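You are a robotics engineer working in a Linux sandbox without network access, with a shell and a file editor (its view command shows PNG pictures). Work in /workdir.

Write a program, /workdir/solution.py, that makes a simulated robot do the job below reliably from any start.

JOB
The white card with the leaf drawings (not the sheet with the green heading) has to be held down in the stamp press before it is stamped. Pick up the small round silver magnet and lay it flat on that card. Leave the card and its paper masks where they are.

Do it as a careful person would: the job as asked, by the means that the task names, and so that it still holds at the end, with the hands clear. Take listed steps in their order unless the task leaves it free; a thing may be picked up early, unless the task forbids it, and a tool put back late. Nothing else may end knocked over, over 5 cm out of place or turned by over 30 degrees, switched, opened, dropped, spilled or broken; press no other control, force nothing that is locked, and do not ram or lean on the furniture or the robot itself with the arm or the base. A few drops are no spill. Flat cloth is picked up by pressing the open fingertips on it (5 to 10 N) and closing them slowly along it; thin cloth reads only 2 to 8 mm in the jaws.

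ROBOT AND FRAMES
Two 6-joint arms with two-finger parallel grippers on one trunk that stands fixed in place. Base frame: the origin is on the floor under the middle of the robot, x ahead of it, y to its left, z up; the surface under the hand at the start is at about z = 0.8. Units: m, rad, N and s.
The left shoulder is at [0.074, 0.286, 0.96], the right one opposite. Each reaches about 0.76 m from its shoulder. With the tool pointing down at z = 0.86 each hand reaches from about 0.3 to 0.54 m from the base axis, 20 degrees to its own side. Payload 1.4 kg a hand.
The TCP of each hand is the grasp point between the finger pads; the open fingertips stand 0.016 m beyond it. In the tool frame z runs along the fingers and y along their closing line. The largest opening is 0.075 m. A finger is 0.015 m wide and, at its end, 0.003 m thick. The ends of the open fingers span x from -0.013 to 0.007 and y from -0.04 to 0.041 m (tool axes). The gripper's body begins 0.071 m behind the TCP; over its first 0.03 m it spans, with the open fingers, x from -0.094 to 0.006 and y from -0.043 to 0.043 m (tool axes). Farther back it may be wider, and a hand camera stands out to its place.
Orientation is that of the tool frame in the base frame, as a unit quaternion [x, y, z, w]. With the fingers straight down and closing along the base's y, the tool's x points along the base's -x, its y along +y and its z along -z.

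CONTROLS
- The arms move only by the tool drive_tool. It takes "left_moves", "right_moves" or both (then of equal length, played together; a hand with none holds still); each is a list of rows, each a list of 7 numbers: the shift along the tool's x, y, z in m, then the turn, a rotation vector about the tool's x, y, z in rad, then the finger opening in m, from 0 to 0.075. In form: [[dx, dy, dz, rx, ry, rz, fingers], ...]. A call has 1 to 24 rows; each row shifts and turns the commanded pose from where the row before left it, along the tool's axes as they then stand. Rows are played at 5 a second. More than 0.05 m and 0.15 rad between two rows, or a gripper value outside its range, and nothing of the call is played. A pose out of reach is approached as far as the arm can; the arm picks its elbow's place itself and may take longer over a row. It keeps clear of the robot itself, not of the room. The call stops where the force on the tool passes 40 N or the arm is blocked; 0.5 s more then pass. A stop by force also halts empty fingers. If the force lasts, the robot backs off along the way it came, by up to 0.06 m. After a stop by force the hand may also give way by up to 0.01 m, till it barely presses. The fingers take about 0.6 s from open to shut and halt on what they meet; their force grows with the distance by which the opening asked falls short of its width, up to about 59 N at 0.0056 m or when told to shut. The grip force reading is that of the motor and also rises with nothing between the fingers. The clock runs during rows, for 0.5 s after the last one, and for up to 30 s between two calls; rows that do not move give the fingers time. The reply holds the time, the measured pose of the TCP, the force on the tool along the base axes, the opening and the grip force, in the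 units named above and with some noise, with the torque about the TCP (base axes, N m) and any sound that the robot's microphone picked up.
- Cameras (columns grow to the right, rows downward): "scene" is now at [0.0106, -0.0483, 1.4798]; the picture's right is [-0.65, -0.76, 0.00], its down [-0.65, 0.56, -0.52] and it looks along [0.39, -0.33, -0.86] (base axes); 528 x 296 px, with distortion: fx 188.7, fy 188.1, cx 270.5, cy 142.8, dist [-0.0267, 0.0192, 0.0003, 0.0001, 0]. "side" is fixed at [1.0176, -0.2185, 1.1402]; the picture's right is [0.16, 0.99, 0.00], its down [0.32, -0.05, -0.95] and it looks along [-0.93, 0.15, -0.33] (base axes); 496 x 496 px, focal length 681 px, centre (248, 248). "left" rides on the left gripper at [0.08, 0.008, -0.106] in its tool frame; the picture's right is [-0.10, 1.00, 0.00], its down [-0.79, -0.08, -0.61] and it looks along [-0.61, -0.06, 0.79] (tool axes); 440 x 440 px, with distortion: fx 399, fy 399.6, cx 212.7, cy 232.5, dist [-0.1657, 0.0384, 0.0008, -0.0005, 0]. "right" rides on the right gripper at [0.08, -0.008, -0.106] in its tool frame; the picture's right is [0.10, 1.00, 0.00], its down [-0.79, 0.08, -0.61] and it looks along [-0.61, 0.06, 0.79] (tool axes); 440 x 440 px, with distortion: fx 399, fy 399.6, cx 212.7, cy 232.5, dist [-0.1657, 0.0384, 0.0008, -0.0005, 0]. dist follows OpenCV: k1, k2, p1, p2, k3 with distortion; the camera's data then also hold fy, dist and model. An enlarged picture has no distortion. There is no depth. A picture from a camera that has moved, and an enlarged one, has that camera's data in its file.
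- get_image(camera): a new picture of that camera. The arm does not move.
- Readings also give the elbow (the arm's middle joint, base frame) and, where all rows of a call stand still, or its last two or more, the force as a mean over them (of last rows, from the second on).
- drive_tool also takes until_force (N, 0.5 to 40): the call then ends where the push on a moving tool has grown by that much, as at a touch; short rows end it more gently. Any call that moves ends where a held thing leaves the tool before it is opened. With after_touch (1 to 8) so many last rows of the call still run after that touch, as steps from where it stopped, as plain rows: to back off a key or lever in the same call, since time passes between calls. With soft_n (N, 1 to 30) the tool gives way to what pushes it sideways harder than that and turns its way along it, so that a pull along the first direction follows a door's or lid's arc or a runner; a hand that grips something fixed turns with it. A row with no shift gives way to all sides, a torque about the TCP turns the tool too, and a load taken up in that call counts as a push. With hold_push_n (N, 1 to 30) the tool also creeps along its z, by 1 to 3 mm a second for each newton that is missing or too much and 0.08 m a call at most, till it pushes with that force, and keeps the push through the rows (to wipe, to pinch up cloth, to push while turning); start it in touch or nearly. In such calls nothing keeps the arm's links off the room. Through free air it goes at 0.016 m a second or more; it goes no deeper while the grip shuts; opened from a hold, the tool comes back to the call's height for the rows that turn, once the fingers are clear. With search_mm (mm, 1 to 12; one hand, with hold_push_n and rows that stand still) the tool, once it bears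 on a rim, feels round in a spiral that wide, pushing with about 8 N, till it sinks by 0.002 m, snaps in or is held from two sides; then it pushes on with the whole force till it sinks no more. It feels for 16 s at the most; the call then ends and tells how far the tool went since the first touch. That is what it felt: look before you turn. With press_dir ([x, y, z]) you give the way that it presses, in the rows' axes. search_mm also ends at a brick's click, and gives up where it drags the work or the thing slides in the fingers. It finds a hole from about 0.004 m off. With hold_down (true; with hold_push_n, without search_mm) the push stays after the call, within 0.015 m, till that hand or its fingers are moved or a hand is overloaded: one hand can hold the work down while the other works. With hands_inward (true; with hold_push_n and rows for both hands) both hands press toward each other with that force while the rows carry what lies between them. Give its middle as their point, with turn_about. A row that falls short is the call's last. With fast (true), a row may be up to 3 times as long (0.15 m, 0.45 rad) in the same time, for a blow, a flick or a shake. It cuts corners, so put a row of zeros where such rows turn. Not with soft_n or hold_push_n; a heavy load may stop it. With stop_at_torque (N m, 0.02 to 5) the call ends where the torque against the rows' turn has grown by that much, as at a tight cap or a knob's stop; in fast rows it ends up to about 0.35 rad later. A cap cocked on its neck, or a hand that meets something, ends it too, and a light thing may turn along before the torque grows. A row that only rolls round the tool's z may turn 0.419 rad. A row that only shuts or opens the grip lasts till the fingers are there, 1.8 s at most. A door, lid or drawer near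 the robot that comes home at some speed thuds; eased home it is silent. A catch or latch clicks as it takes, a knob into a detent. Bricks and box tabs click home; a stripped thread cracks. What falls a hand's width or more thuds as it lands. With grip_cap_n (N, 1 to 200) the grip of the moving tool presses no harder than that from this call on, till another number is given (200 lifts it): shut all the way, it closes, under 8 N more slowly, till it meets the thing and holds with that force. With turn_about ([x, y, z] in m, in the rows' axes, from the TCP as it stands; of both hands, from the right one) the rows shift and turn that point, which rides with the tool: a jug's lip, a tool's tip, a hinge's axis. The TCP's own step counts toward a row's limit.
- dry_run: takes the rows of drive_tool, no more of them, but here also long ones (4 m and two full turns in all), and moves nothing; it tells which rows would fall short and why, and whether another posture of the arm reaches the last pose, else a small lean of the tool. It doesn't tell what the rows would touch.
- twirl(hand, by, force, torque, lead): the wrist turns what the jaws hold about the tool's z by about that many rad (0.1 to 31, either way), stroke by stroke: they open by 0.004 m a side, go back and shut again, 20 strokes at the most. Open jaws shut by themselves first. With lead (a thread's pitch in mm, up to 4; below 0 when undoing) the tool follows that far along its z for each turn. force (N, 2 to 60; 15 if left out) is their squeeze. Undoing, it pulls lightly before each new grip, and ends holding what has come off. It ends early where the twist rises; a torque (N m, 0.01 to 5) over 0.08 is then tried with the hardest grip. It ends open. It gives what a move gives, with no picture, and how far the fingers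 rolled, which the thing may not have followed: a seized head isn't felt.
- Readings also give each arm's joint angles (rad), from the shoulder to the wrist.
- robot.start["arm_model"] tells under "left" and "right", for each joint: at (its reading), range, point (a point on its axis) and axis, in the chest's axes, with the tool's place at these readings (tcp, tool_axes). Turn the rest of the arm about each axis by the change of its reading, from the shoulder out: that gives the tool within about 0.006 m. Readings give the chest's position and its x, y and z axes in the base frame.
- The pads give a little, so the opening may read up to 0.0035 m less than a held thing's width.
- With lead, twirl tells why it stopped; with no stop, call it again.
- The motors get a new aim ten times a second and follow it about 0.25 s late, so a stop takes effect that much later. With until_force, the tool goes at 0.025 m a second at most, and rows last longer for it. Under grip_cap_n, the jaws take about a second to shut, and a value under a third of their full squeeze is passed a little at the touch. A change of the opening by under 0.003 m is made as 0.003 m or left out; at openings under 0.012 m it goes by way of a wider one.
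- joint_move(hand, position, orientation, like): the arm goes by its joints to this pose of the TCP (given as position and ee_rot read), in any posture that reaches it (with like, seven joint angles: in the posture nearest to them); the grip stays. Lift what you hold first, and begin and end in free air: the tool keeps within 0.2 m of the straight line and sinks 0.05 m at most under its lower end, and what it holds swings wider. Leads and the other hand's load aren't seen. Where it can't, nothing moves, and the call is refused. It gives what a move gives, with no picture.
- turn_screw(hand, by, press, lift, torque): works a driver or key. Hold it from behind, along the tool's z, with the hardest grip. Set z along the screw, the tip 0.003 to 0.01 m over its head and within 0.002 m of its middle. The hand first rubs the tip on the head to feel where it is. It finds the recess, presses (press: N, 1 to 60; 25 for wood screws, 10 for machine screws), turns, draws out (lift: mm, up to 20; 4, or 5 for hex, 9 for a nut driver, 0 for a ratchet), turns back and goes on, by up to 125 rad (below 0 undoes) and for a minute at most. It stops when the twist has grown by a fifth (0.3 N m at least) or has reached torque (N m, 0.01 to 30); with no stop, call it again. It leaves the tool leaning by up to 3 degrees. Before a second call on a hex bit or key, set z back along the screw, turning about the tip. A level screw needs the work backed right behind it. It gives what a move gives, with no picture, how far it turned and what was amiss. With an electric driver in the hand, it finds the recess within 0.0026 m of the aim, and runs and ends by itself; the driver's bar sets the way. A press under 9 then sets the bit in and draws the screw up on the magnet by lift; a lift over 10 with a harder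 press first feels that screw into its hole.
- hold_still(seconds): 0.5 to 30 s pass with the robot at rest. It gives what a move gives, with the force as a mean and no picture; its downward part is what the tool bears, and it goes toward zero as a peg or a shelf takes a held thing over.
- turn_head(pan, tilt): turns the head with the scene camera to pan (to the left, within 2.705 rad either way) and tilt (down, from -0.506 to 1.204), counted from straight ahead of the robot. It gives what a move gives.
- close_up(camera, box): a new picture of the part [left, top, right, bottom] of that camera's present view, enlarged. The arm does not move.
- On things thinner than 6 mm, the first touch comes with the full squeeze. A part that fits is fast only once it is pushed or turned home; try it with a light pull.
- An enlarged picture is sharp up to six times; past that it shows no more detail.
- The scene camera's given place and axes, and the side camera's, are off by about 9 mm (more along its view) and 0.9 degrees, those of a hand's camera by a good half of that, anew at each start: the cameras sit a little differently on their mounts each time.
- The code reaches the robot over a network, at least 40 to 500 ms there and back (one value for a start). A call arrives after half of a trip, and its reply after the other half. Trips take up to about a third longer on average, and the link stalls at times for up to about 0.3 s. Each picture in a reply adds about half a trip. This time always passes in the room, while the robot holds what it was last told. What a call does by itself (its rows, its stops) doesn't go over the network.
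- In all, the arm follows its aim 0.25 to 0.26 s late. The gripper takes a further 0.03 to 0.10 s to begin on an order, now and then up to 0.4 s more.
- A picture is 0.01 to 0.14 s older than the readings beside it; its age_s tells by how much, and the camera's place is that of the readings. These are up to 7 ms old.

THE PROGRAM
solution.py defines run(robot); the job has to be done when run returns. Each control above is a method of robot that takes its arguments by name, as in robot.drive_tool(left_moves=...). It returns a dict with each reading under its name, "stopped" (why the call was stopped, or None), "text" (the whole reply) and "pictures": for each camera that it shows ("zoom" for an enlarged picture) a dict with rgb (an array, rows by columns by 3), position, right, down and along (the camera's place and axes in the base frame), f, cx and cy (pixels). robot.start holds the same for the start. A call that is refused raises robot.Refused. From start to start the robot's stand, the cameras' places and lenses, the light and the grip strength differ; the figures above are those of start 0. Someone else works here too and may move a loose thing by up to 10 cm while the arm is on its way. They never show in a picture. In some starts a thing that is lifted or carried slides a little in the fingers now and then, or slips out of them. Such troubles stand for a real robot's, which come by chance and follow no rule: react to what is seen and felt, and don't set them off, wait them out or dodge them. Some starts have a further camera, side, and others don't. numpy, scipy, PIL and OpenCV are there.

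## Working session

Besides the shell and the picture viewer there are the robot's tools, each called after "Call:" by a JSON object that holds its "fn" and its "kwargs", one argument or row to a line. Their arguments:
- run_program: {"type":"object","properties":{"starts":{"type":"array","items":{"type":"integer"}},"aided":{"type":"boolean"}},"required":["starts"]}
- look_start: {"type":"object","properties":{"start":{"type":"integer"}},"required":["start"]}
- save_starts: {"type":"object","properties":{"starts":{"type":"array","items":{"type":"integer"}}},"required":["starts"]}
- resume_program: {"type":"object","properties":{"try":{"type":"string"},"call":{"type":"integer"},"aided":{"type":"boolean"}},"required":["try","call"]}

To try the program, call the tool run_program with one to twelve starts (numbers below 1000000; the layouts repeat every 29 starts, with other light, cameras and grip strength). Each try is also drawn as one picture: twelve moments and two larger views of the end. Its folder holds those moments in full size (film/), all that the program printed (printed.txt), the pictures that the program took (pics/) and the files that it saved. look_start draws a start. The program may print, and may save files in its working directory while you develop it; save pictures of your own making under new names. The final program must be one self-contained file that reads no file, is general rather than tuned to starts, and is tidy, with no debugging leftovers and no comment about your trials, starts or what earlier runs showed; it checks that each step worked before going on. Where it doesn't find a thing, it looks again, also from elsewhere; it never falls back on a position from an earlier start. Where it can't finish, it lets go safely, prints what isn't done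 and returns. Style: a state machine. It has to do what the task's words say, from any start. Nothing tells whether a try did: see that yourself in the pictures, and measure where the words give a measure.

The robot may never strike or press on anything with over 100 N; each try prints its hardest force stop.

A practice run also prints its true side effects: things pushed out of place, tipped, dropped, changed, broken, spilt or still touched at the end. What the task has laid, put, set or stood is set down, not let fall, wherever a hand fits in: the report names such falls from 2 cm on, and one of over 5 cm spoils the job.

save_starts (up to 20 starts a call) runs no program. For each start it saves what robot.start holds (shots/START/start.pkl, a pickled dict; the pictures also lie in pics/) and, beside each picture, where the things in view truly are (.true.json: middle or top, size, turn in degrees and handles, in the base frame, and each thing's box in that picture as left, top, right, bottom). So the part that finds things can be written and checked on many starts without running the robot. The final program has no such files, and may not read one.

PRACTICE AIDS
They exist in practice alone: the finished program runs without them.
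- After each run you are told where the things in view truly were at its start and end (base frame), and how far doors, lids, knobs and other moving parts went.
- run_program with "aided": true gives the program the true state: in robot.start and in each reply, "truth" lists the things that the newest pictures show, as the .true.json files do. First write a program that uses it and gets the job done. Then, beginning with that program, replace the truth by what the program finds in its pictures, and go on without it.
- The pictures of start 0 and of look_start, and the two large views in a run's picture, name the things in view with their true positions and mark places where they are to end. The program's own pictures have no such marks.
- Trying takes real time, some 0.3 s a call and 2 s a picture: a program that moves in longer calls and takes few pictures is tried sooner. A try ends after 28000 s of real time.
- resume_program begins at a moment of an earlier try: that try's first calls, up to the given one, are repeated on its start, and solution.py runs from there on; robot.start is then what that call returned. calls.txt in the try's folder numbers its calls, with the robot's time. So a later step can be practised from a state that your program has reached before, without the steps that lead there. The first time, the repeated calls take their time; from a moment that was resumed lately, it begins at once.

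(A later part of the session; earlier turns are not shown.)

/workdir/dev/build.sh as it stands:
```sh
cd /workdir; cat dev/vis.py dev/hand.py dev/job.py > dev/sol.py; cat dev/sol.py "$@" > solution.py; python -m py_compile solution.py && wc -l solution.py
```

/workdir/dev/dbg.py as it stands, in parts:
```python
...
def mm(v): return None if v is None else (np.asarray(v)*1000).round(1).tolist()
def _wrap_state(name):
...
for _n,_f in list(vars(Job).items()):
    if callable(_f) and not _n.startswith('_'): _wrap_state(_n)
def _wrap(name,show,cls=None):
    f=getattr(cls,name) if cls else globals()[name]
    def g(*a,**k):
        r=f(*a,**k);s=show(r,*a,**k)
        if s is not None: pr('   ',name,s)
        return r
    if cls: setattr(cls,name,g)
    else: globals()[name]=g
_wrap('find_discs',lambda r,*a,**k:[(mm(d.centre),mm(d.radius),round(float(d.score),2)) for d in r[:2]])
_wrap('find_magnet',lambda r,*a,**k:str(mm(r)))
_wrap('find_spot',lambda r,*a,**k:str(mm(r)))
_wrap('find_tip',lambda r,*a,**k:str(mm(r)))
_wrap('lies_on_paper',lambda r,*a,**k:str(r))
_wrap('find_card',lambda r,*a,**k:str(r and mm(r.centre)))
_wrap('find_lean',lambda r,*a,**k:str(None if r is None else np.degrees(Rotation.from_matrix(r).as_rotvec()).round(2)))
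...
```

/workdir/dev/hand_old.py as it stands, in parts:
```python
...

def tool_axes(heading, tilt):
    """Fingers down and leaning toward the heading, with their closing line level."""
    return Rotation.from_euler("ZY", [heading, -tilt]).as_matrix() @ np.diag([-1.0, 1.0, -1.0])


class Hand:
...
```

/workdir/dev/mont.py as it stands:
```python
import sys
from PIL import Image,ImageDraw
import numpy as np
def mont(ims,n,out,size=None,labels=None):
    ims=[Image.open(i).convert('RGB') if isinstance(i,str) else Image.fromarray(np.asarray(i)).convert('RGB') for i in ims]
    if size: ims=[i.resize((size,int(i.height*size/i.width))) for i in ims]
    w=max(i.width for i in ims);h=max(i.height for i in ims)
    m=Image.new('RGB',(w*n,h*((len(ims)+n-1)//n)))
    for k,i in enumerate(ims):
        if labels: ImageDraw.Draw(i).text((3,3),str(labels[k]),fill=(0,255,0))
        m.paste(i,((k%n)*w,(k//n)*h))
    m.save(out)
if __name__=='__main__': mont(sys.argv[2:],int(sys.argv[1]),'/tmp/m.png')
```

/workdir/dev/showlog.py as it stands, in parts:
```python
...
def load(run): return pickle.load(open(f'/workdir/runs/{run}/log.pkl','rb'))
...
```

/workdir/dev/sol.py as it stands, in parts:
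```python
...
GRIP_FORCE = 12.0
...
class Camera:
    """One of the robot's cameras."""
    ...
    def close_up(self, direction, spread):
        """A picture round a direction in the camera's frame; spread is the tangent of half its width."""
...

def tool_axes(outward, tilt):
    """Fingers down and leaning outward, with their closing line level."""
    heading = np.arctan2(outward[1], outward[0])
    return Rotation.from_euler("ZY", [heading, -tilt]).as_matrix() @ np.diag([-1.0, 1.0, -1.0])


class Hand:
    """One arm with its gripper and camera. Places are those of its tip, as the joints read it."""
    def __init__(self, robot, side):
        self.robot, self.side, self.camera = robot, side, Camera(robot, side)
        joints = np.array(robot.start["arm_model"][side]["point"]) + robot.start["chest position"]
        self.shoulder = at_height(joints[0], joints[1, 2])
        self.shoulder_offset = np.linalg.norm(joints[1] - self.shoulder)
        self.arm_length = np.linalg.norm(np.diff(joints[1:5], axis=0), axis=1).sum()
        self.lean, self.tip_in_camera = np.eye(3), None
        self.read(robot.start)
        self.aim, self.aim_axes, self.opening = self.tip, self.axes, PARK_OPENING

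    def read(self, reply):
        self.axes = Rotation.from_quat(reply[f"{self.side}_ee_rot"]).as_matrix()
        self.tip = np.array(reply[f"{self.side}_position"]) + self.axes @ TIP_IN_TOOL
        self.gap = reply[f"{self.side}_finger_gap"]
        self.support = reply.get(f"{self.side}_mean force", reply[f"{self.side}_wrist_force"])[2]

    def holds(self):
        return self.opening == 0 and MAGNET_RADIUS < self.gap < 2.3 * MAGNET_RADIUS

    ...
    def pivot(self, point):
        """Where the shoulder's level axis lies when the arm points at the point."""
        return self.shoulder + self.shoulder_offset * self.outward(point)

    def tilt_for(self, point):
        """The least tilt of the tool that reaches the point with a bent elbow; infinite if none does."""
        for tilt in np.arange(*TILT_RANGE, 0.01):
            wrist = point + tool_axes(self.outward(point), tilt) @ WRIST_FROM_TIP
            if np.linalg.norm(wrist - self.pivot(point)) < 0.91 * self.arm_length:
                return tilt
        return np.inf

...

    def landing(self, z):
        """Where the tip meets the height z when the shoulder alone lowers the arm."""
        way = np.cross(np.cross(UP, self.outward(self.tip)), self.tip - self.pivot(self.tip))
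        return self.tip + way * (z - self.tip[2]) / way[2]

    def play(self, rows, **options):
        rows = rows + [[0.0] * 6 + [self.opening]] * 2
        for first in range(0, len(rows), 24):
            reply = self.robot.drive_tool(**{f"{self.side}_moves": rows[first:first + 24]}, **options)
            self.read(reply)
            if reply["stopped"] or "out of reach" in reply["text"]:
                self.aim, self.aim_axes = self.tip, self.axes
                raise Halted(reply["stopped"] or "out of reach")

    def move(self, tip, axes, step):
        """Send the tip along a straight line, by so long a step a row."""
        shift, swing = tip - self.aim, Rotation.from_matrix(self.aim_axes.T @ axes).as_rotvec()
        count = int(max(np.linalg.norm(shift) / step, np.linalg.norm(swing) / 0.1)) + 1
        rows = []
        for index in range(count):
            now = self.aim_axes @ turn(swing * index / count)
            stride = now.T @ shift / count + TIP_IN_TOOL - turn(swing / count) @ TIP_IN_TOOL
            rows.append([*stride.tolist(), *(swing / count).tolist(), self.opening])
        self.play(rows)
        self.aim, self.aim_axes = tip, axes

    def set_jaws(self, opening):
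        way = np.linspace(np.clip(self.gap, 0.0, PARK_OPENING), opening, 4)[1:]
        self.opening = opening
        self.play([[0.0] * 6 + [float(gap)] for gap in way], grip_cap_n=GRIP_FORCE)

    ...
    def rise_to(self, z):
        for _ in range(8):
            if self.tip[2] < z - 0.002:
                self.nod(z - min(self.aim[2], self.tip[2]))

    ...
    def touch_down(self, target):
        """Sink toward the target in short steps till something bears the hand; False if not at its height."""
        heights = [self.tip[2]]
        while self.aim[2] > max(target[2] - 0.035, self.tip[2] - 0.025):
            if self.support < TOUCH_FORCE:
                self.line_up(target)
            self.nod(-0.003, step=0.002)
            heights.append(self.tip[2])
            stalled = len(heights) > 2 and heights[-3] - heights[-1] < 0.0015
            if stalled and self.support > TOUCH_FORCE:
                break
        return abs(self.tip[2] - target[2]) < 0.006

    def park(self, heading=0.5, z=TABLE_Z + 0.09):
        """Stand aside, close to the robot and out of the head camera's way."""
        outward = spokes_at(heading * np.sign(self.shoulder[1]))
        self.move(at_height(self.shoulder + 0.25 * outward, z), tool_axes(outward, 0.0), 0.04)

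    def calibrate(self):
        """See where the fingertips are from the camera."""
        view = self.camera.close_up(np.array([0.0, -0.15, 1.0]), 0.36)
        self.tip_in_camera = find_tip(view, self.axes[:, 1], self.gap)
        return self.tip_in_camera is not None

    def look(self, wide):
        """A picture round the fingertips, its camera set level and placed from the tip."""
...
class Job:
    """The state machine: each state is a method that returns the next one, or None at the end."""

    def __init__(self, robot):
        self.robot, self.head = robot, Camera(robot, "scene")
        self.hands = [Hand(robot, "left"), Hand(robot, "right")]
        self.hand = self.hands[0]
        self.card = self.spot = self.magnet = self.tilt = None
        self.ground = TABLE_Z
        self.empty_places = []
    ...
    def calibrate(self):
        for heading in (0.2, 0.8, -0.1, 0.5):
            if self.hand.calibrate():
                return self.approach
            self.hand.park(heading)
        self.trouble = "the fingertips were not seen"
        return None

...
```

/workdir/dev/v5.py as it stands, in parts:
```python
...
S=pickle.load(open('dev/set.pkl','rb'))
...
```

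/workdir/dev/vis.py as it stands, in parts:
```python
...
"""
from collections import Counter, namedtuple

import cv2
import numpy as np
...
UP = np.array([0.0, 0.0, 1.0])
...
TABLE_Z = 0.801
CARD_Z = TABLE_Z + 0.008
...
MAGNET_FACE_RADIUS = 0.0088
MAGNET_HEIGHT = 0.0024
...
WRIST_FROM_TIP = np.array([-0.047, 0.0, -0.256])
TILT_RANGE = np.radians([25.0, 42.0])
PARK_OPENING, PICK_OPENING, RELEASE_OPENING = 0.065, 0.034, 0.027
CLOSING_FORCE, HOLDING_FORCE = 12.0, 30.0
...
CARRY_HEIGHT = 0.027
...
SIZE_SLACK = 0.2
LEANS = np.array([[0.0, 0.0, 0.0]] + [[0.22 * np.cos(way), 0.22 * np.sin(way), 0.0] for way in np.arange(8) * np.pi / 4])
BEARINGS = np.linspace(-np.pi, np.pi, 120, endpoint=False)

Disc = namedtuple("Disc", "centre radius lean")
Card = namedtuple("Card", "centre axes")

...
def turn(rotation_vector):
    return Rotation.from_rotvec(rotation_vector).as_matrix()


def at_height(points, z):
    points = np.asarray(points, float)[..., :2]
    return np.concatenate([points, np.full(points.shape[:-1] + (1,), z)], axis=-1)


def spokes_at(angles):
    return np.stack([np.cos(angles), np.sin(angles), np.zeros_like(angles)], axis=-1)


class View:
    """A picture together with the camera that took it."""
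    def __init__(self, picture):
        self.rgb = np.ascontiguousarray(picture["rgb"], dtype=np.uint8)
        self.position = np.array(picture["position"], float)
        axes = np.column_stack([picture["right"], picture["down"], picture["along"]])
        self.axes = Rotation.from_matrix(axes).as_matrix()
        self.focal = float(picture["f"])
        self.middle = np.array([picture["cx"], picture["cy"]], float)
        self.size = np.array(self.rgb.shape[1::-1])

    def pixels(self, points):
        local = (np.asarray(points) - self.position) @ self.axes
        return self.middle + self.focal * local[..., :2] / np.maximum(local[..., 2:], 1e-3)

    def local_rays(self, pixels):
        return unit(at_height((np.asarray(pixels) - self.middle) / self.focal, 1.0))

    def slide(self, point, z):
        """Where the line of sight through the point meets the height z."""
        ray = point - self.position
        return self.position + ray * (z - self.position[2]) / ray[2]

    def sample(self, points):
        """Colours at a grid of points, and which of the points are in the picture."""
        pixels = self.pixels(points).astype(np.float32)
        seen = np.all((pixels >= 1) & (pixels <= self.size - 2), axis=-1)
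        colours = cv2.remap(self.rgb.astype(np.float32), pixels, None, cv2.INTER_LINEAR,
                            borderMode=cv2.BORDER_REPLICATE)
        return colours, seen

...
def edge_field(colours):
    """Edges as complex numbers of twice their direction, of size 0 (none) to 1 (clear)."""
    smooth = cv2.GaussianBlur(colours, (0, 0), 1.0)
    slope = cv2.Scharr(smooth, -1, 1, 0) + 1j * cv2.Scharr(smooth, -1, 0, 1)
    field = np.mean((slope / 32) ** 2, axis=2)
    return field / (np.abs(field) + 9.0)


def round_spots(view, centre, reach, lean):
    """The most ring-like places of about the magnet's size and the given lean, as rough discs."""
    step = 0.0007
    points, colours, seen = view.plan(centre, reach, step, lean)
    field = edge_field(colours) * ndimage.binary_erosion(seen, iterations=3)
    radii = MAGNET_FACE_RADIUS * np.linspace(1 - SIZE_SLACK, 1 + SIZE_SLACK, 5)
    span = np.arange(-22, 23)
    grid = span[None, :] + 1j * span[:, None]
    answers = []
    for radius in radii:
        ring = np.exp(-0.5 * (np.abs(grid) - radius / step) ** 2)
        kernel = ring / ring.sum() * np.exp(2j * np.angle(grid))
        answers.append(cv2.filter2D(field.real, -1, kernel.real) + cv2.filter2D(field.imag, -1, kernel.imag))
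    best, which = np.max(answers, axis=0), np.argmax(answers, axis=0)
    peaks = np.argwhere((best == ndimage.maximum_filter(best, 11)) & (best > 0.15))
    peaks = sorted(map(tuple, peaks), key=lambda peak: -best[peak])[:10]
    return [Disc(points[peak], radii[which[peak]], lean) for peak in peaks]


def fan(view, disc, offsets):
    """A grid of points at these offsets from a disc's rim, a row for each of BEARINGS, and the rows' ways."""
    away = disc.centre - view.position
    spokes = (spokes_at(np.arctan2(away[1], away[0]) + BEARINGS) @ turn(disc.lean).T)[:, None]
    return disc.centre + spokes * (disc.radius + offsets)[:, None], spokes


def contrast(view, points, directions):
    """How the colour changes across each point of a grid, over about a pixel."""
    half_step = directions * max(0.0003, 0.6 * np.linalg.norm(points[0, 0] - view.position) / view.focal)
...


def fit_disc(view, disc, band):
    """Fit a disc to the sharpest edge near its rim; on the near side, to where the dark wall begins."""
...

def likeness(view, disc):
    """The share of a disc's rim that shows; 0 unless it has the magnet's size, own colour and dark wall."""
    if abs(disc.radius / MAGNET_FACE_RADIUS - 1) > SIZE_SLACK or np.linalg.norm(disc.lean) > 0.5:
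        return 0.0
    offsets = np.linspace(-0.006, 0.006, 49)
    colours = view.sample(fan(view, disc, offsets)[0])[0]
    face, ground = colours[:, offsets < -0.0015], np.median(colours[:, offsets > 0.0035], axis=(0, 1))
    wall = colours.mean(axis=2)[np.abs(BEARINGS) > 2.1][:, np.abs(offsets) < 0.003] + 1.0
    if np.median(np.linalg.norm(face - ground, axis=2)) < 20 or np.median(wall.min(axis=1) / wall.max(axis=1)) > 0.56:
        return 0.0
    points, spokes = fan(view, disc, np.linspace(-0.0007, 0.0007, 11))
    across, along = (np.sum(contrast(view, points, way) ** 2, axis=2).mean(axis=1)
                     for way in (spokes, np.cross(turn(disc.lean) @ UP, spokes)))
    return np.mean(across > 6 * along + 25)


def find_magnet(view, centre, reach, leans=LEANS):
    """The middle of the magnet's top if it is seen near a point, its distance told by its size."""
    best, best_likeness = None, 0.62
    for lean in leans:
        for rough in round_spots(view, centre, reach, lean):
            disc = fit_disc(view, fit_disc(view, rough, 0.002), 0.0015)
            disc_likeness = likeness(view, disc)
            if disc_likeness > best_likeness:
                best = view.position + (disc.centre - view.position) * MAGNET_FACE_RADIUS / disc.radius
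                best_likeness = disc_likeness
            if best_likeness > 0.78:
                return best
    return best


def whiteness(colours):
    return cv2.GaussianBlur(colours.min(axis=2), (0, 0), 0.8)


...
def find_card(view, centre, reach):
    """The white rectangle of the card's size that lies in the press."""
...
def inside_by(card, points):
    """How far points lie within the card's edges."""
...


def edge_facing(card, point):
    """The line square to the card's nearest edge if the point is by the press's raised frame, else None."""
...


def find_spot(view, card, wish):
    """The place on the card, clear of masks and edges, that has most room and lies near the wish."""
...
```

View /tmp/m.png

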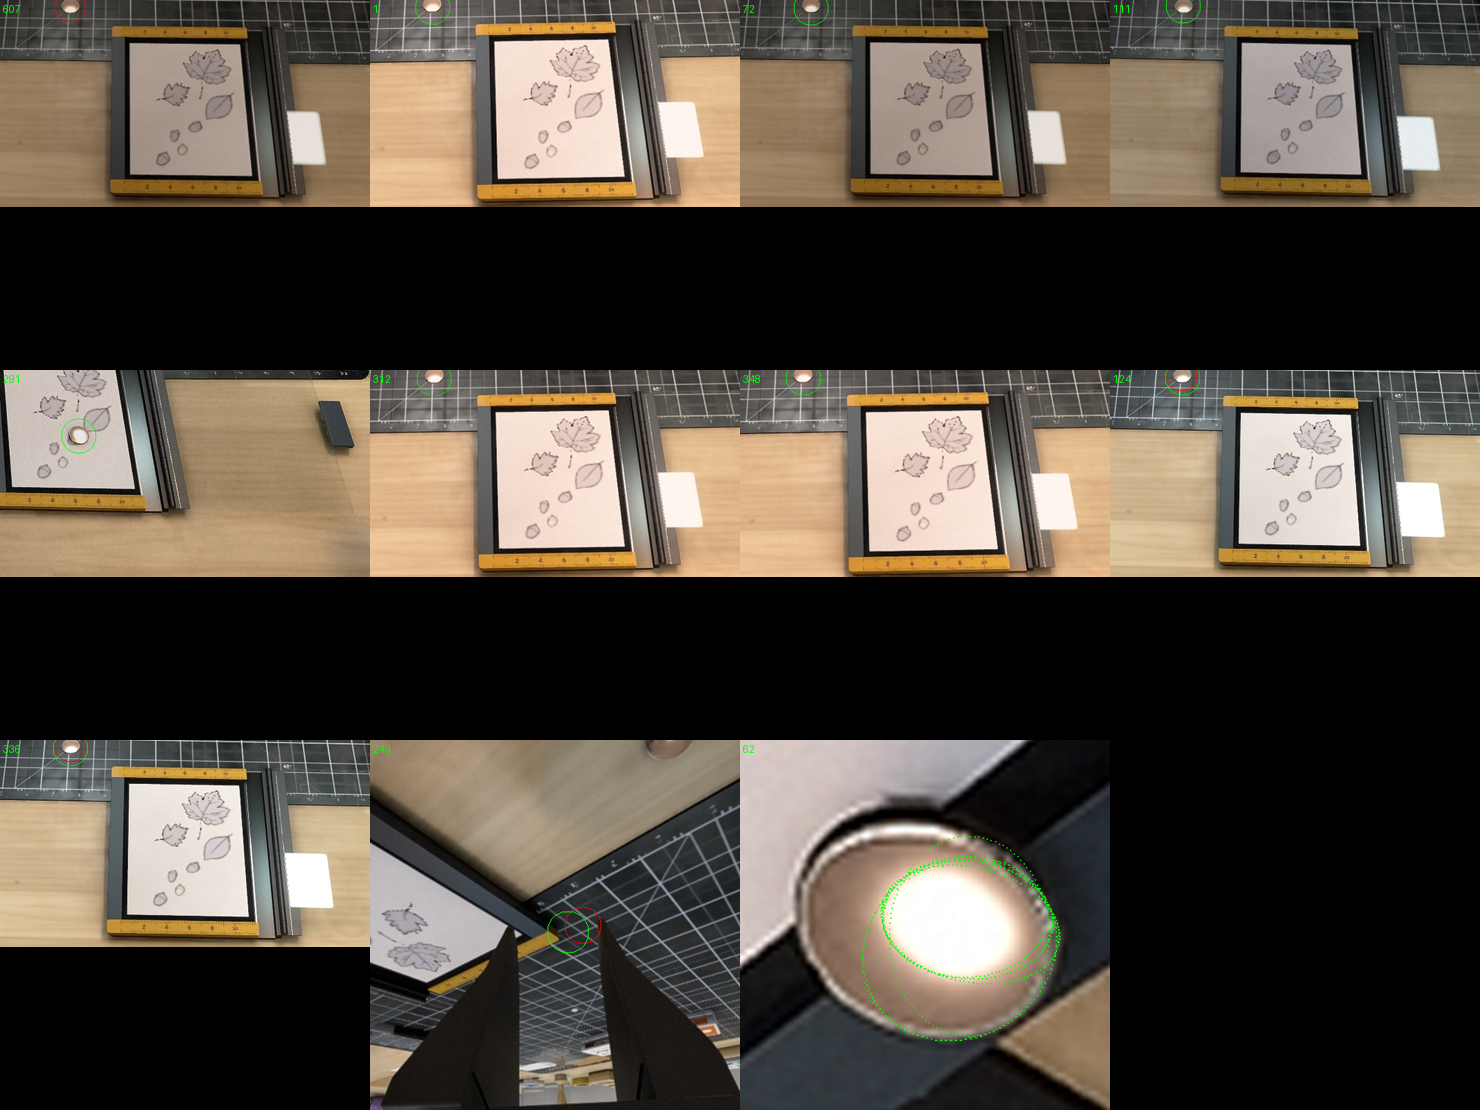

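```bash
cd /workdir && python - <<'EOF'
s=open('dev/vis.py').read()
s=s.replace('''    smooth = cv2.GaussianBlur(colours, (0, 0), 1.0)
    slope = cv2.Scharr(smooth, -1, 1, 0) + 1j * cv2.Scharr(smooth, -1, 0, 1)
''','''    detail = cv2.GaussianBlur(colours, (0, 0), 0.8) - cv2.GaussianBlur(colours, (0, 0), 2.0)
    slope = cv2.Scharr(detail, -1, 1, 0) + 1j * cv2.Scharr(detail, -1, 0, 1)
''')
s=s.replace('''    if abs(disc.radius / MAGNET_FACE_RADIUS - 1) > SIZE_SLACK or np.linalg.norm(disc.lean) > 0.5:
''','''    size_error = abs(disc.radius / MAGNET_FACE_RADIUS - 1)
    if size_error > SIZE_SLACK or np.linalg.norm(disc.lean) > 0.5:
''')
s=s.replace("return np.mean(across > 6 * along + 25)","return np.mean(across > 6 * along + 25) - 0.5 * size_error").replace("None, 0.62","None, 0.6").replace("best_likeness > 0.78","best_likeness > 0.75")
open('dev/vis.py','w').write(s)
EOF
cat > dev/v7.py <<'EOF'
from v5 import *
from mont import mont
np.set_printoptions(precision=4,suppress=True)
p=json.load(open('keep24/062_zoom.json'));p['rgb']=np.array(Image.open('keep24/062_zoom.png').convert('RGB'));v=View(p)
c=v.slide(v.position+v.axes@v.local_rays(np.array([237,154])),.812)
for lean in LEANS:
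    for rough in round_spots(v,c,.02,lean)[:1]:
        d=fit_disc(v,fit_disc(v,rough,.002),.0015);print(lean,rough.centre,round(rough.radius,4),d,likeness(v,d))
d=fit_disc(v,fit_disc(v,Disc(c,.0088,LEANS[1]),.002),.0015);print(d,likeness(v,d))
EOF
python dev/v7.py | sed 's/np.float64//g;s/array//g'
```

```text
[0. 0. 0.] [ 0.4624 -0.0168  0.812 ] 0.0097 Disc(centre=([ 0.4634, -0.0167,  0.812 ]), radius=(0.009390348374647944), lean=([0.229 , 0.0009, 0.    ])) 0.941457478713185
[0.22 0.   0.  ] [ 0.4631 -0.0168  0.8121] 0.0097 Disc(centre=([ 0.4634, -0.0167,  0.8121]), radius=(0.00939244937491492), lean=([0.2259, 0.0008, 0.    ])) 0.941338103698016
[0.1556 0.1556 0.    ] [ 0.4631 -0.0168  0.812 ] 0.0097 Disc(centre=([ 0.4634, -0.0167,  0.812 ]), radius=(0.009389630735664), lean=([0.2267, 0.0001, 0.    ])) 0.9414982536554546
[0.   0.22 0.  ] [ 0.4603 -0.0154  0.8125] 0.007 Disc(centre=([ 0.4602, -0.0152,  0.8125]), radius=(0.006347441061629337), lean=([0.069 , 0.1555, 0.    ])) 0.0
[-0.1556  0.1556  0.    ] [ 0.4603 -0.0153  0.8121] 0.007 Disc(centre=([ 0.4604, -0.0153,  0.8121]), radius=(0.006075397898455168), lean=([0.0395, 0.0677, 0.    ])) 0.0
[-0.22  0.    0.  ] [ 0.4652 -0.0133  0.8112] 0.0088 Disc(centre=([ 0.4644, -0.0132,  0.8112]), radius=(0.007651021348720279), lean=([-0.0161, -0.2569,  0.    ])) 0.6513837887530461
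[-0.1556 -0.1556  0.    ] [ 0.4638 -0.014   0.8117] 0.0079 Disc(centre=([ 0.4635, -0.0134,  0.8117]), radius=(0.007124483426786269), lean=([ 0.0586, -0.3845,  0.    ])) 0.5881335280370985
[-0.   -0.22  0.  ] [ 0.4631 -0.0147  0.8121] 0.007 Disc(centre=([ 0.4628, -0.0137,  0.8121]), radius=(0.0067902276889910095), lean=([ 0.1604, -0.4827,  0.    ])) 0.0
[ 0.1556 -0.1556  0.    ] [ 0.4631 -0.0168  0.8121] 0.0088 Disc(centre=([ 0.4634, -0.0167,  0.8121]), radius=(0.009379022220104252), lean=([0.2267, 0.0002, 0.    ])) 0.9421010102213494
Disc(centre=([ 0.4634, -0.0167,  0.812 ]), radius=(0.00937348717673416), lean=([ 0.2281, -0.003 ,  0.    ])) 0.9424155013219228
```

```bash
cd /workdir && OMP_NUM_THREADS=1 python dev/v5.py | sed 's/np.float64//g' | cut -c1-700
```

```text
carry 4 both 4 only old [] only new [] neither [] differ [] t 0.25 0.90
descend 52 both 50 only old [] only new [643] neither [248] differ [] t 0.08 1.36
[-3.1 -2.3 -2.1 -2.  -0.1  0.1  0.1  0.1  0.1  0.2  0.2  0.2  0.2  0.2
  0.2  0.3  0.3  0.3  0.3  0.3  0.4  0.4  0.4  0.4  0.4  0.4  0.5  0.5
  0.5  0.5  0.5  0.5  0.5  0.5  0.6  0.6  0.6  0.6  0.6  0.6  0.6  0.6
  0.7  0.7  0.7  0.8  0.9  1.   2.4  3.2]
head 301 both 76 only old [241] only new [72, 111, 291, 312, 348] neither  differ [] t 0.36 0.56
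straddle 153 both 153 only old [] only new [] neither [] differ [] t 0.03 0.07
[((-1.8), 146), ((-1.4), 185), ((-1.3), 107), ((-1.1), 145), ((-0.9), 536), ((-0.8), 287), ((-0.8), 299), ((-0.7), 667), ((-0.6), 519), ((-0.5), 509), ((-0.4), 68), ((-0.4), 81), ((-0.4), 504), ((-0.4), 531), ((-0.4), 626), ((-0.4), 644), ((-0.4), 649), ((-0.3), 120), ((-0.3), 514), ((-0.3), 616), ((-0.2), 133), ((-0.2), 286), ((-0.2), 310), ((-0.2), 548), ((-0.2), 603), ((-0.2), 631), ((-0.1), 184), ((-0.1), 198), ((-0.1), 225), ((-0.1), 345), ((-0.1), 621), ((-0.1), 662), ((-0.1), 684), ((-0.1), 696), ((-0.0), 238), ((-0.0), 298), ((0.0), 576), ((-0.0), 672), ((0.1), 172), ((0.1), 333), ((0.1), 559), ((0.1), 571), ((0.1), 598), ((0.1), 701), ((0.2), 106), ((0.2), 159), ((0.3), 94), ((0.3),
wide 64 both 63 only old [249] only new [] neither [] differ [] t 0.24 2.90
[-2.9 -2.7 -2.7 -2.4 -2.3 -2.3 -2.1 -1.8 -1.7 -1.7 -1.5 -1.3 -1.1 -0.2
 -0.1 -0.1 -0.  -0.   0.  -0.  -0.  -0.   0.1  0.2  0.2  0.2  0.3  0.3
  0.3  0.3  0.4  0.4  0.4  0.4  0.4  0.4  0.4  0.4  0.5  0.5  0.5  0.5
  0.5  0.5  0.5  0.5  0.6  0.6  0.6  0.6  0.6  0.7  0.7  0.7  0.8  0.8
  0.8  0.8  0.9  0.9  1.   1.5  4.7]
62 [ 0.45709107 -0.02173079  0.81934362]
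78 [ 0.45682941 -0.02205665  0.81987648]
1905 [ 0.4513343  -0.03090644  0.81792264]
1984 [ 0.45048509 -0.03133449  0.818631  ]
```

```bash
cd /workdir && python - <<'EOF'
s=open('dev/hand.py').read()
s=s.replace('''def tool_axes(outward, tilt):
    """Fingers down and leaning outward, with their closing line level."""
    heading = np.arctan2(outward[1], outward[0])
    return Rotation.from_euler("ZY", [heading, -tilt]).as_matrix() @ np.diag([-1.0, 1.0, -1.0])
''','''def tool_axes(heading, tilt):
    """Fingers down and tilted toward a heading, with their closing line level."""
    angles = [np.arctan2(heading[1], heading[0]), -tilt]
    return Rotation.from_euler("ZY", angles).as_matrix() @ np.diag([-1.0, 1.0, -1.0])
''')
s=s.replace("self.lean, self.tip_in_camera = np.eye(3), None","self.lean, self.tip_in_camera, self.setbacks = np.eye(3), None, 0")
a=s.index('    def tilt_for');b=s.index('    def landing')
s=s[:a]+'''    def heading(self, point, facing):
        """Where the fingers tilt to at a point: straight away from the shoulder, or along the line given."""
        outward = self.outward(point)
        return outward if facing is None else facing * np.copysign(1.0, facing @ outward)

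    def tilt_for(self, point, facing=None):
        """The least tilt of the tool that reaches the point with a bent elbow; infinite if none does."""
        for tilt in np.arange(*TILT_RANGE, 0.01):
            wrist = point + tool_axes(self.heading(point, facing), tilt) @ WRIST_FROM_TIP
            if np.linalg.norm(wrist - self.pivot(point)) < 0.91 * self.arm_length:
                return tilt
        return np.inf

    def axes_for(self, point, tilt, facing=None):
        """Tool axes for work at a point, rolled so that the closing line is truly level."""
        heading = self.heading(point, facing)
        axes = tool_axes(heading, tilt)
        return turn(-heading * (self.lean @ axes)[2, 1]) @ axes

'''+s[b:]
a=s.index('    def play');b=s.index('    def move')
s=s[:a]+'''    def play(self, rows, **options):
        """Play rows and let the arm settle; raises Halted if it is stopped or stays far behind."""
        rows = rows + [[0.0] * 6 + [self.opening]] * 2
        for first in range(0, len(rows), 24):
            reply = self.robot.drive_tool(**{f"{self.side}_moves": rows[first:first + 24]}, **options)
            self.read(reply)
            if reply["stopped"]:
                break
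        if reply["stopped"] or np.linalg.norm(self.tip - self.aim) > 0.05:
            self.aim, self.aim_axes = self.tip, self.axes
            raise Halted

'''+s[b:]
s=s.replace('''        self.play(rows)
        self.aim, self.aim_axes = tip, axes
''','''        self.aim, self.aim_axes = tip, axes
        self.play(rows)
''')
s=s.replace("grip_cap_n=GRIP_FORCE","grip_cap_n=CLOSING_FORCE")
s=s.replace('''"""Sink toward the target in short steps till something bears the hand; False if not at its height."""''','''"""Sink toward the target in short steps till something bears the hand; tells how high over it that is."""''')
s=s.replace("        return abs(self.tip[2] - target[2]) < 0.006\n","        return self.tip[2] - target[2]\n")
a=s.index('    def park');b=s.index('    def calibrate')
s=s[:a]+'''    def park(self, ground, spread):
        """Rise off the ground and stand aside, out of the head camera's way; with the magnet, stay low."""
        self.rise_to(ground + CARRY_HEIGHT)
        self.opening, z = (0.0, ground + CARRY_HEIGHT) if self.holds() else (PARK_OPENING, TABLE_Z + 0.09)
        outward = spokes_at(spread * np.sign(self.shoulder[1]))
        self.move(at_height(self.shoulder + 0.25 * outward, z), tool_axes(outward, 0.0), 0.04)

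'''+s[b:]
open('dev/hand.py','w').write(s)
EOF
cat > dev/job.py <<'EOF'


class Job:
    """The state machine: each state is a method that returns the next one, or None at the end."""

    def __init__(self, robot):
        self.robot, self.head = robot, Camera(robot, "scene")
        self.hands = [Hand(robot, "left"), Hand(robot, "right")]
        self.hand = self.hands[0]
        self.card = self.card_view = self.spot = self.magnet = self.facing = self.tilt = None
        self.ground = TABLE_Z
        self.stance = 0
        self.troubles = Counter()
        self.report = None

    def retry(self, state, trouble):
        """Go back to a state. A trouble that persists calls for a fresh start, and at last for giving up."""
        self.troubles[trouble] += 1
        if self.troubles[trouble] > PATIENCE:
            self.report = f"Not done: the magnet was not seen to lie on the leaf card; {trouble}."
            return self.give_up
        if self.troubles[trouble] % 3 == 0:
            self.hand.setbacks += 1
            return self.clear_view
        return state

    def look_again(self, trouble):
        """Start afresh with head and hands in another stance."""
        self.stance = (self.stance + 1) % len(STANCES)
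        return self.retry(self.clear_view, trouble)

    def sight_magnet(self, view, reach):
        """Take the magnet's place from a hand's picture; False if it isn't there."""
        magnet = find_magnet(view, self.magnet, reach)
        if magnet is not None:
            self.magnet = magnet
        return magnet is not None

    def clear_view(self):
        """Take the hands out of the way and turn the head to the table."""
        pan, spread = STANCES[self.stance]
        for hand in self.hands:
            hand.park(self.ground, spread)
        self.robot.turn_head(pan=pan, tilt=0.95)
        return self.seek_card

    def seek_card(self):
        """Find the card in the press, and a bare spot on it."""
        view = self.head.close_up(UP, 0.64)
        card = find_card(view, view.slide(view.position + view.axes[:, 2], CARD_Z), 0.45)
        if card is None:
            return self.look_again("the card was not found")
        self.card_view = view = self.head.close_up((card.centre - view.position) @ view.axes, 0.22)
        self.card = find_card(view, card.centre, 0.13) or card
        self.spot = find_spot(view, self.card, self.card.centre)
        if self.spot is None:
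            return self.look_again("no bare spot was found on the card")
        return self.carry if self.hand.holds() else self.seek_magnet

    def seek_magnet(self):
        """Search the card and then the table within reach, tile by tile."""
        tiles = [np.array([x, y, TABLE_Z]) for x in (0.38, 0.58) for y in (-0.28, 0.0, 0.28)]
        tiles.sort(key=lambda tile: np.linalg.norm(tile - self.card.centre))
        view = self.card_view
        magnet = find_magnet(view, self.card.centre, 0.1, LEANS[:1])
        while magnet is None and tiles:
            tile = tiles.pop(0)
            view = self.head.close_up((tile - view.position) @ view.axes, 0.22)
            magnet = find_magnet(view, tile, 0.19, LEANS[:1])
        if magnet is None:
            return self.look_again("the magnet was not found")
        if inside_by(self.card, view.slide(magnet, CARD_Z + MAGNET_HEIGHT)) > MAGNET_FACE_RADIUS:
            self.report = "Done: the magnet lies flat on the leaf card."
            return None
        self.magnet = view.slide(magnet, TABLE_Z + MAGNET_HEIGHT)
        return self.choose_hand

    def choose_hand(self):
        """Of the hands that reach magnet and card, take the one with fewer setbacks, else the nearer one."""
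        def rank(hand):
            distance = max(np.linalg.norm(point - hand.shoulder) for point in (self.magnet, self.spot))
            return self.tilt_needed(hand) == np.inf, hand.setbacks, distance

        self.facing = edge_facing(self.card, self.magnet)
        self.hand = min(self.hands, key=rank)
        self.tilt = min(self.tilt_needed(self.hand), TILT_RANGE[1])
        if self.hand.tip_in_camera is None and not self.hand.calibrate():
            return self.look_again("the fingertips were not seen")
        return self.approach

    def tilt_needed(self, hand):
        """One tilt for picking up and setting down, so that the magnet stays level."""
        return max(hand.tilt_for(self.magnet, self.facing), hand.tilt_for(self.spot))

    def approach(self):
        """Hover by the magnet and find it with the hand's camera."""
        hand = self.hand
        hand.rise_to(self.ground + CARRY_HEIGHT)
        hand.opening = PICK_OPENING
        over = at_height(self.magnet - 0.02 * hand.heading(self.magnet, self.facing), self.ground + 0.05)
        hand.move(over, hand.axes_for(over, self.tilt, self.facing), 0.03)
        if not self.sight_magnet(hand.look(wide=True), 0.13):
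            hand.setbacks += 1
            return self.retry(self.clear_view, "the hand's camera did not find the magnet")
        self.tilt = self.tilt_needed(hand)
        if self.tilt == np.inf:
            hand.setbacks += 1
            return self.retry(self.clear_view, "the magnet or the card is out of reach")
        if np.linalg.norm((self.magnet - over)[:2]) > 0.055:
            return self.retry(self.approach, "the magnet kept moving")
        return self.descend

    def descend(self):
        """Come close over the magnet and measure its place again."""
        hand = self.hand
        hand.move(self.magnet + 0.008 * UP, hand.axes_for(self.magnet, self.tilt, self.facing), 0.005)
        if not self.sight_magnet(hand.look(wide=False), 0.03):
            return self.retry(self.approach, "the magnet was lost from sight")
        return self.straddle

    def straddle(self):
        """Stand the open fingertips on either side of the magnet."""
        hand = self.hand
        hand.rise_to(self.magnet[2] + 0.007)
        too_high = hand.touch_down(self.magnet - MAGNET_HEIGHT * UP)
        view = hand.look(wide=False)
        if abs(too_high) > 0.006 or not self.sight_magnet(view, 0.025):
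            return self.retry(self.approach, "the fingertips did not get down to the magnet")
        if self.facing is None:
            self.magnet = view.slide(self.magnet, hand.tip[2] + MAGNET_HEIGHT)
        miss = at_height(self.magnet - hand.tip, 0.0)
        if abs(miss @ hand.heading(self.magnet, self.facing)) > 0.0022 or np.linalg.norm(miss) > 0.0045:
            return self.retry(self.straddle, "the fingertips kept missing the magnet")
        self.ground = hand.tip[2]
        return self.grasp

    def grasp(self):
        """Close gently, tighten the grip and lift."""
        hand = self.hand
        hand.set_jaws(0.0)
        if hand.holds():
            hand.play([], grip_cap_n=HOLDING_FORCE)
            hand.rise_to(self.ground + CARRY_HEIGHT)
        return self.carry if hand.holds() else self.retry(self.approach, "the grip did not hold")

    def carry(self):
        """Bring the magnet over the card, level and low."""
        hand = self.hand
        hand.move(at_height(self.spot, hand.aim[2]), hand.axes_for(self.spot, self.tilt), 0.01)
        return self.set_down if hand.holds() else self.retry(self.clear_view, "the magnet kept slipping out")

    def set_down(self):
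        """Find the bare spot with the hand's camera and lower the magnet till the card bears it."""
        hand = self.hand
        z = self.ground + CARD_Z - TABLE_Z
        card = Card(at_height(self.card.centre, z), self.card.axes)
        spot = find_spot(hand.look(wide=True), card, at_height(self.spot, z))
        if spot is None:
            return self.retry(self.clear_view, "the hand's camera found no bare spot on the card")
        hand.move(spot + 0.012 * UP, hand.axes_for(spot, self.tilt), 0.005)
        hand.touch_down(spot)
        return self.release if hand.holds() else self.retry(self.clear_view, "the magnet kept slipping out")

    def release(self):
        """Let go; the head camera then checks the result with the hands clear."""
        self.hand.set_jaws(RELEASE_OPENING)
        return self.retry(self.clear_view, "it did not stay where it was laid")

    def give_up(self):
        """Set down what is held and stand aside."""
        hand = self.hand
        with suppress(Halted, self.robot.Refused):
            if hand.holds():
                hand.touch_down(hand.landing(self.ground))
                hand.set_jaws(RELEASE_OPENING)
        with suppress(Halted, self.robot.Refused):
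            hand.park(self.ground, STANCES[0][1])
        return None


def run(robot):
    job = Job(robot)
    state = job.clear_view
    while state is not None:
        try:
            state = state()
        except (Halted, robot.Refused):
            state = job.retry(job.clear_view, "the arm's moves kept being cut short")
    print(job.report)
EOF
python - <<'EOF'
s=open('/workdir/dev/vis.py').read()
s=s.replace("from collections import Counter, namedtuple\n","from collections import Counter, namedtuple\nfrom contextlib import suppress\n")
s=s.replace('''
Disc = namedtuple''','''STANCES = [(0.0, 0.5), (0.3, 0.8), (-0.3, 0.25)]  # the head's pan and the spread of the parked arms
PATIENCE = 8

Disc = namedtuple''')
open('/workdir/dev/vis.py','w').write(s)
s=open('/workdir/dev/dbg.py').read()
s=s.replace("if callable(_f) and not _n.startswith('_'): _wrap_state(_n)","if callable(_f) and not _n.startswith('_') and _f.__code__.co_argcount==1: _wrap_state(_n)")
s=s.replace("""_wrap('find_discs',lambda r,*a,**k:[(mm(d.centre),mm(d.radius),round(float(d.score),2)) for d in r[:2]])
""","""_wrap('likeness',lambda r,v,d:'%.2f r %.2f lean %s at %s'%(r,d.radius*1000,np.degrees(d.lean[:2]).round(0),mm(d.centre)) if r>.5 else None)
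_wrap('retry',lambda r,j,s,t:'RETRY '+t,Job)
_wrap('edge_facing',lambda r,*a:str(r))
_wrap('inside_by',lambda r,*a:None if np.ndim(r) else str(mm(r)))
_wrap('touch_down',lambda r,h,t:'%s gap %s'%(mm(r),mm(h.gap)),Hand)
""").replace("_wrap('lies_on_paper',lambda r,*a,**k:str(r))\n","")
open('/workdir/dev/dbg.py','w').write(s)
EOF
cd /workdir; bash dev/build.sh dev/dbg.py; python -m pyflakes dev/sol.py 2>&1 | head
```

```text
741 solution.py
python3.13: No module named pyflakes
```

```bash
cd /workdir && cat > dev/v7.py <<'EOF'
from v5 import *
np.set_printoptions(precision=4,suppress=True)
for k in (241,242,252):
    r=job(k)[0];v=View(S[k]['pic']);c=v.slide(r[2],.8034);print(k,v.pixels(c),v.size,r[3])
    cc=v.slide(v.position+v.axes@v.local_rays(v.size/2),TABLE_Z+MAGNET_HEIGHT)
    for i,rough in enumerate(round_spots(v,cc,.19,LEANS[0])):
        if np.linalg.norm(rough.centre-c)<.01:
            d=fit_disc(v,fit_disc(v,rough,.002),.0015);print(i,rough.centre,round(rough.radius,4),d,likeness(v,d))
    d=fit_disc(v,fit_disc(v,Disc(c,.0088,LEANS[0]),.002),.0015);print(d,likeness(v,d))
EOF
python dev/v7.py | sed 's/np.float64//g;s/array//g'
```

```text
241 [198.2904 263.1583] [528 296] None
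Disc(centre=([0.4823, 0.0476, 0.8034]), radius=(0.008980705791006578), lean=([ 0.0126, -0.1158,  0.    ])) 0.7480659588443233
242 [198.4817  15.4112] [528 296] [0.4743 0.0467 0.815 ]
1 [0.4811 0.0475 0.8034] 0.0097 Disc(centre=([0.4819, 0.0476, 0.8034]), radius=(0.00895156121551625), lean=([-0.014 , -0.1196,  0.    ])) 0.8080552339668798
Disc(centre=([0.4819, 0.0475, 0.8034]), radius=(0.00894143940703815), lean=([-0.011 , -0.1227,  0.    ])) 0.8086303367213172
252 [86.1404 43.6165] [528 296] [0.4464 0.119  0.824 ]
0 [0.4587 0.1224 0.8034] 0.0097 Disc(centre=([0.4592, 0.1227, 0.8034]), radius=(0.00907377384992545), lean=([ 0.02  , -0.0705,  0.    ])) 0.7761113342845388
Disc(centre=([0.4592, 0.1227, 0.8034]), radius=(0.009084774982599004), lean=([ 0.0172, -0.0696,  0.    ])) 0.7671529365947536
```

```bash
cd /workdir && python - <<'EOF'
s=open('dev/vis.py').read()
a=s.index('def likeness');b=s.index('def whiteness')
s=s[:a]+'''def looks_solid(view, disc):
    """Whether a disc has a colour of its own and a dark near wall, as printed shapes have not."""
    offsets = np.linspace(-0.006, 0.006, 37)
    colours = view.sample(fan(view, disc, offsets)[0])[0]
    face, ground = colours[:, offsets < -0.0015], np.median(colours[:, offsets > 0.0035], axis=(0, 1))
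    wall = colours.mean(axis=2)[np.abs(BEARINGS) > 2.1][:, np.abs(offsets) < 0.003] + 1.0
    return np.median(np.linalg.norm(face - ground, axis=2)) > 20 and np.median(wall.min(1) / wall.max(1)) < 0.56


def likeness(view, disc):
    """How like the magnet a disc is: the share of its rim that shows, less a part for its error in size."""
    size_error = abs(disc.radius / MAGNET_FACE_RADIUS - 1)
    if size_error > SIZE_SLACK or np.linalg.norm(disc.lean) > 0.5 or not looks_solid(view, disc):
        return 0.0
    points, spokes = fan(view, disc, np.linspace(-0.0007, 0.0007, 11))
    across, along = (np.sum(contrast(view, points, way) ** 2, axis=2).mean(axis=1)
                     for way in (spokes, np.cross(turn(disc.lean) @ UP, spokes)))
    return np.mean(across > 6 * along + 25) - 0.5 * size_error


def find_magnet(view, centre, reach, leans=LEANS):
    """The middle of the magnet's top if it is seen near a point, its distance told by its size."""
    best, best_likeness = None, 0.6
    roughs = (rough for lean in leans for rough in round_spots(view, centre, reach, lean) if looks_solid(view, rough))
    for rough in roughs:
        disc = fit_disc(view, fit_disc(view, rough, 0.002), 0.0015)
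        disc_likeness = likeness(view, disc)
        if disc_likeness > best_likeness:
            best = view.position + (disc.centre - view.position) * MAGNET_FACE_RADIUS / disc.radius
            best_likeness = disc_likeness
        if best_likeness > 0.75:
            break
    return best


'''+s[b:]
s=s.replace("-best[peak])[:10]","-best[peak])[:60]")
s=s.replace('''        self.position = np.array(picture["position"], float)''','''        self.colours = self.rgb.astype(np.float32)
        self.position = np.array(picture["position"], float)''')
s=s.replace('''        colours = cv2.remap(self.rgb.astype(np.float32), pixels, None, cv2.INTER_LINEAR,
                            borderMode=cv2.BORDER_REPLICATE)
        return colours, seen''','''        return cv2.remap(self.colours, pixels, None, cv2.INTER_LINEAR, borderMode=cv2.BORDER_REPLICATE), seen''')
open('dev/vis.py','w').write(s)
EOF
OMP_NUM_THREADS=1 python dev/v5.py | sed 's/np.float64//g' | grep -v '^[ \[]' | cut -c1-400; bash dev/build.sh dev/dbg.py
```

```text
carry 4 both 4 only old [] only new [] neither [] differ [] t 0.12 0.38
descend 52 both 50 only old [] only new [643] neither [248] differ [] t 0.05 0.77
head 301 both 77 only old [] only new [72, 111, 291, 312, 348] neither  differ [] t 0.40 0.85
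straddle 153 both 153 only old [] only new [] neither [] differ [] t 0.03 0.06
wide 64 both 63 only old [249] only new [] neither [] differ [] t 0.22 2.45
62 [ 0.45709107 -0.02173079  0.81934362]
78 [ 0.45682941 -0.02205665  0.81987648]
1905 [ 0.4513343  -0.03090644  0.81792264]
1984 [ 0.45048509 -0.03133449  0.818631  ]
743 solution.py
```

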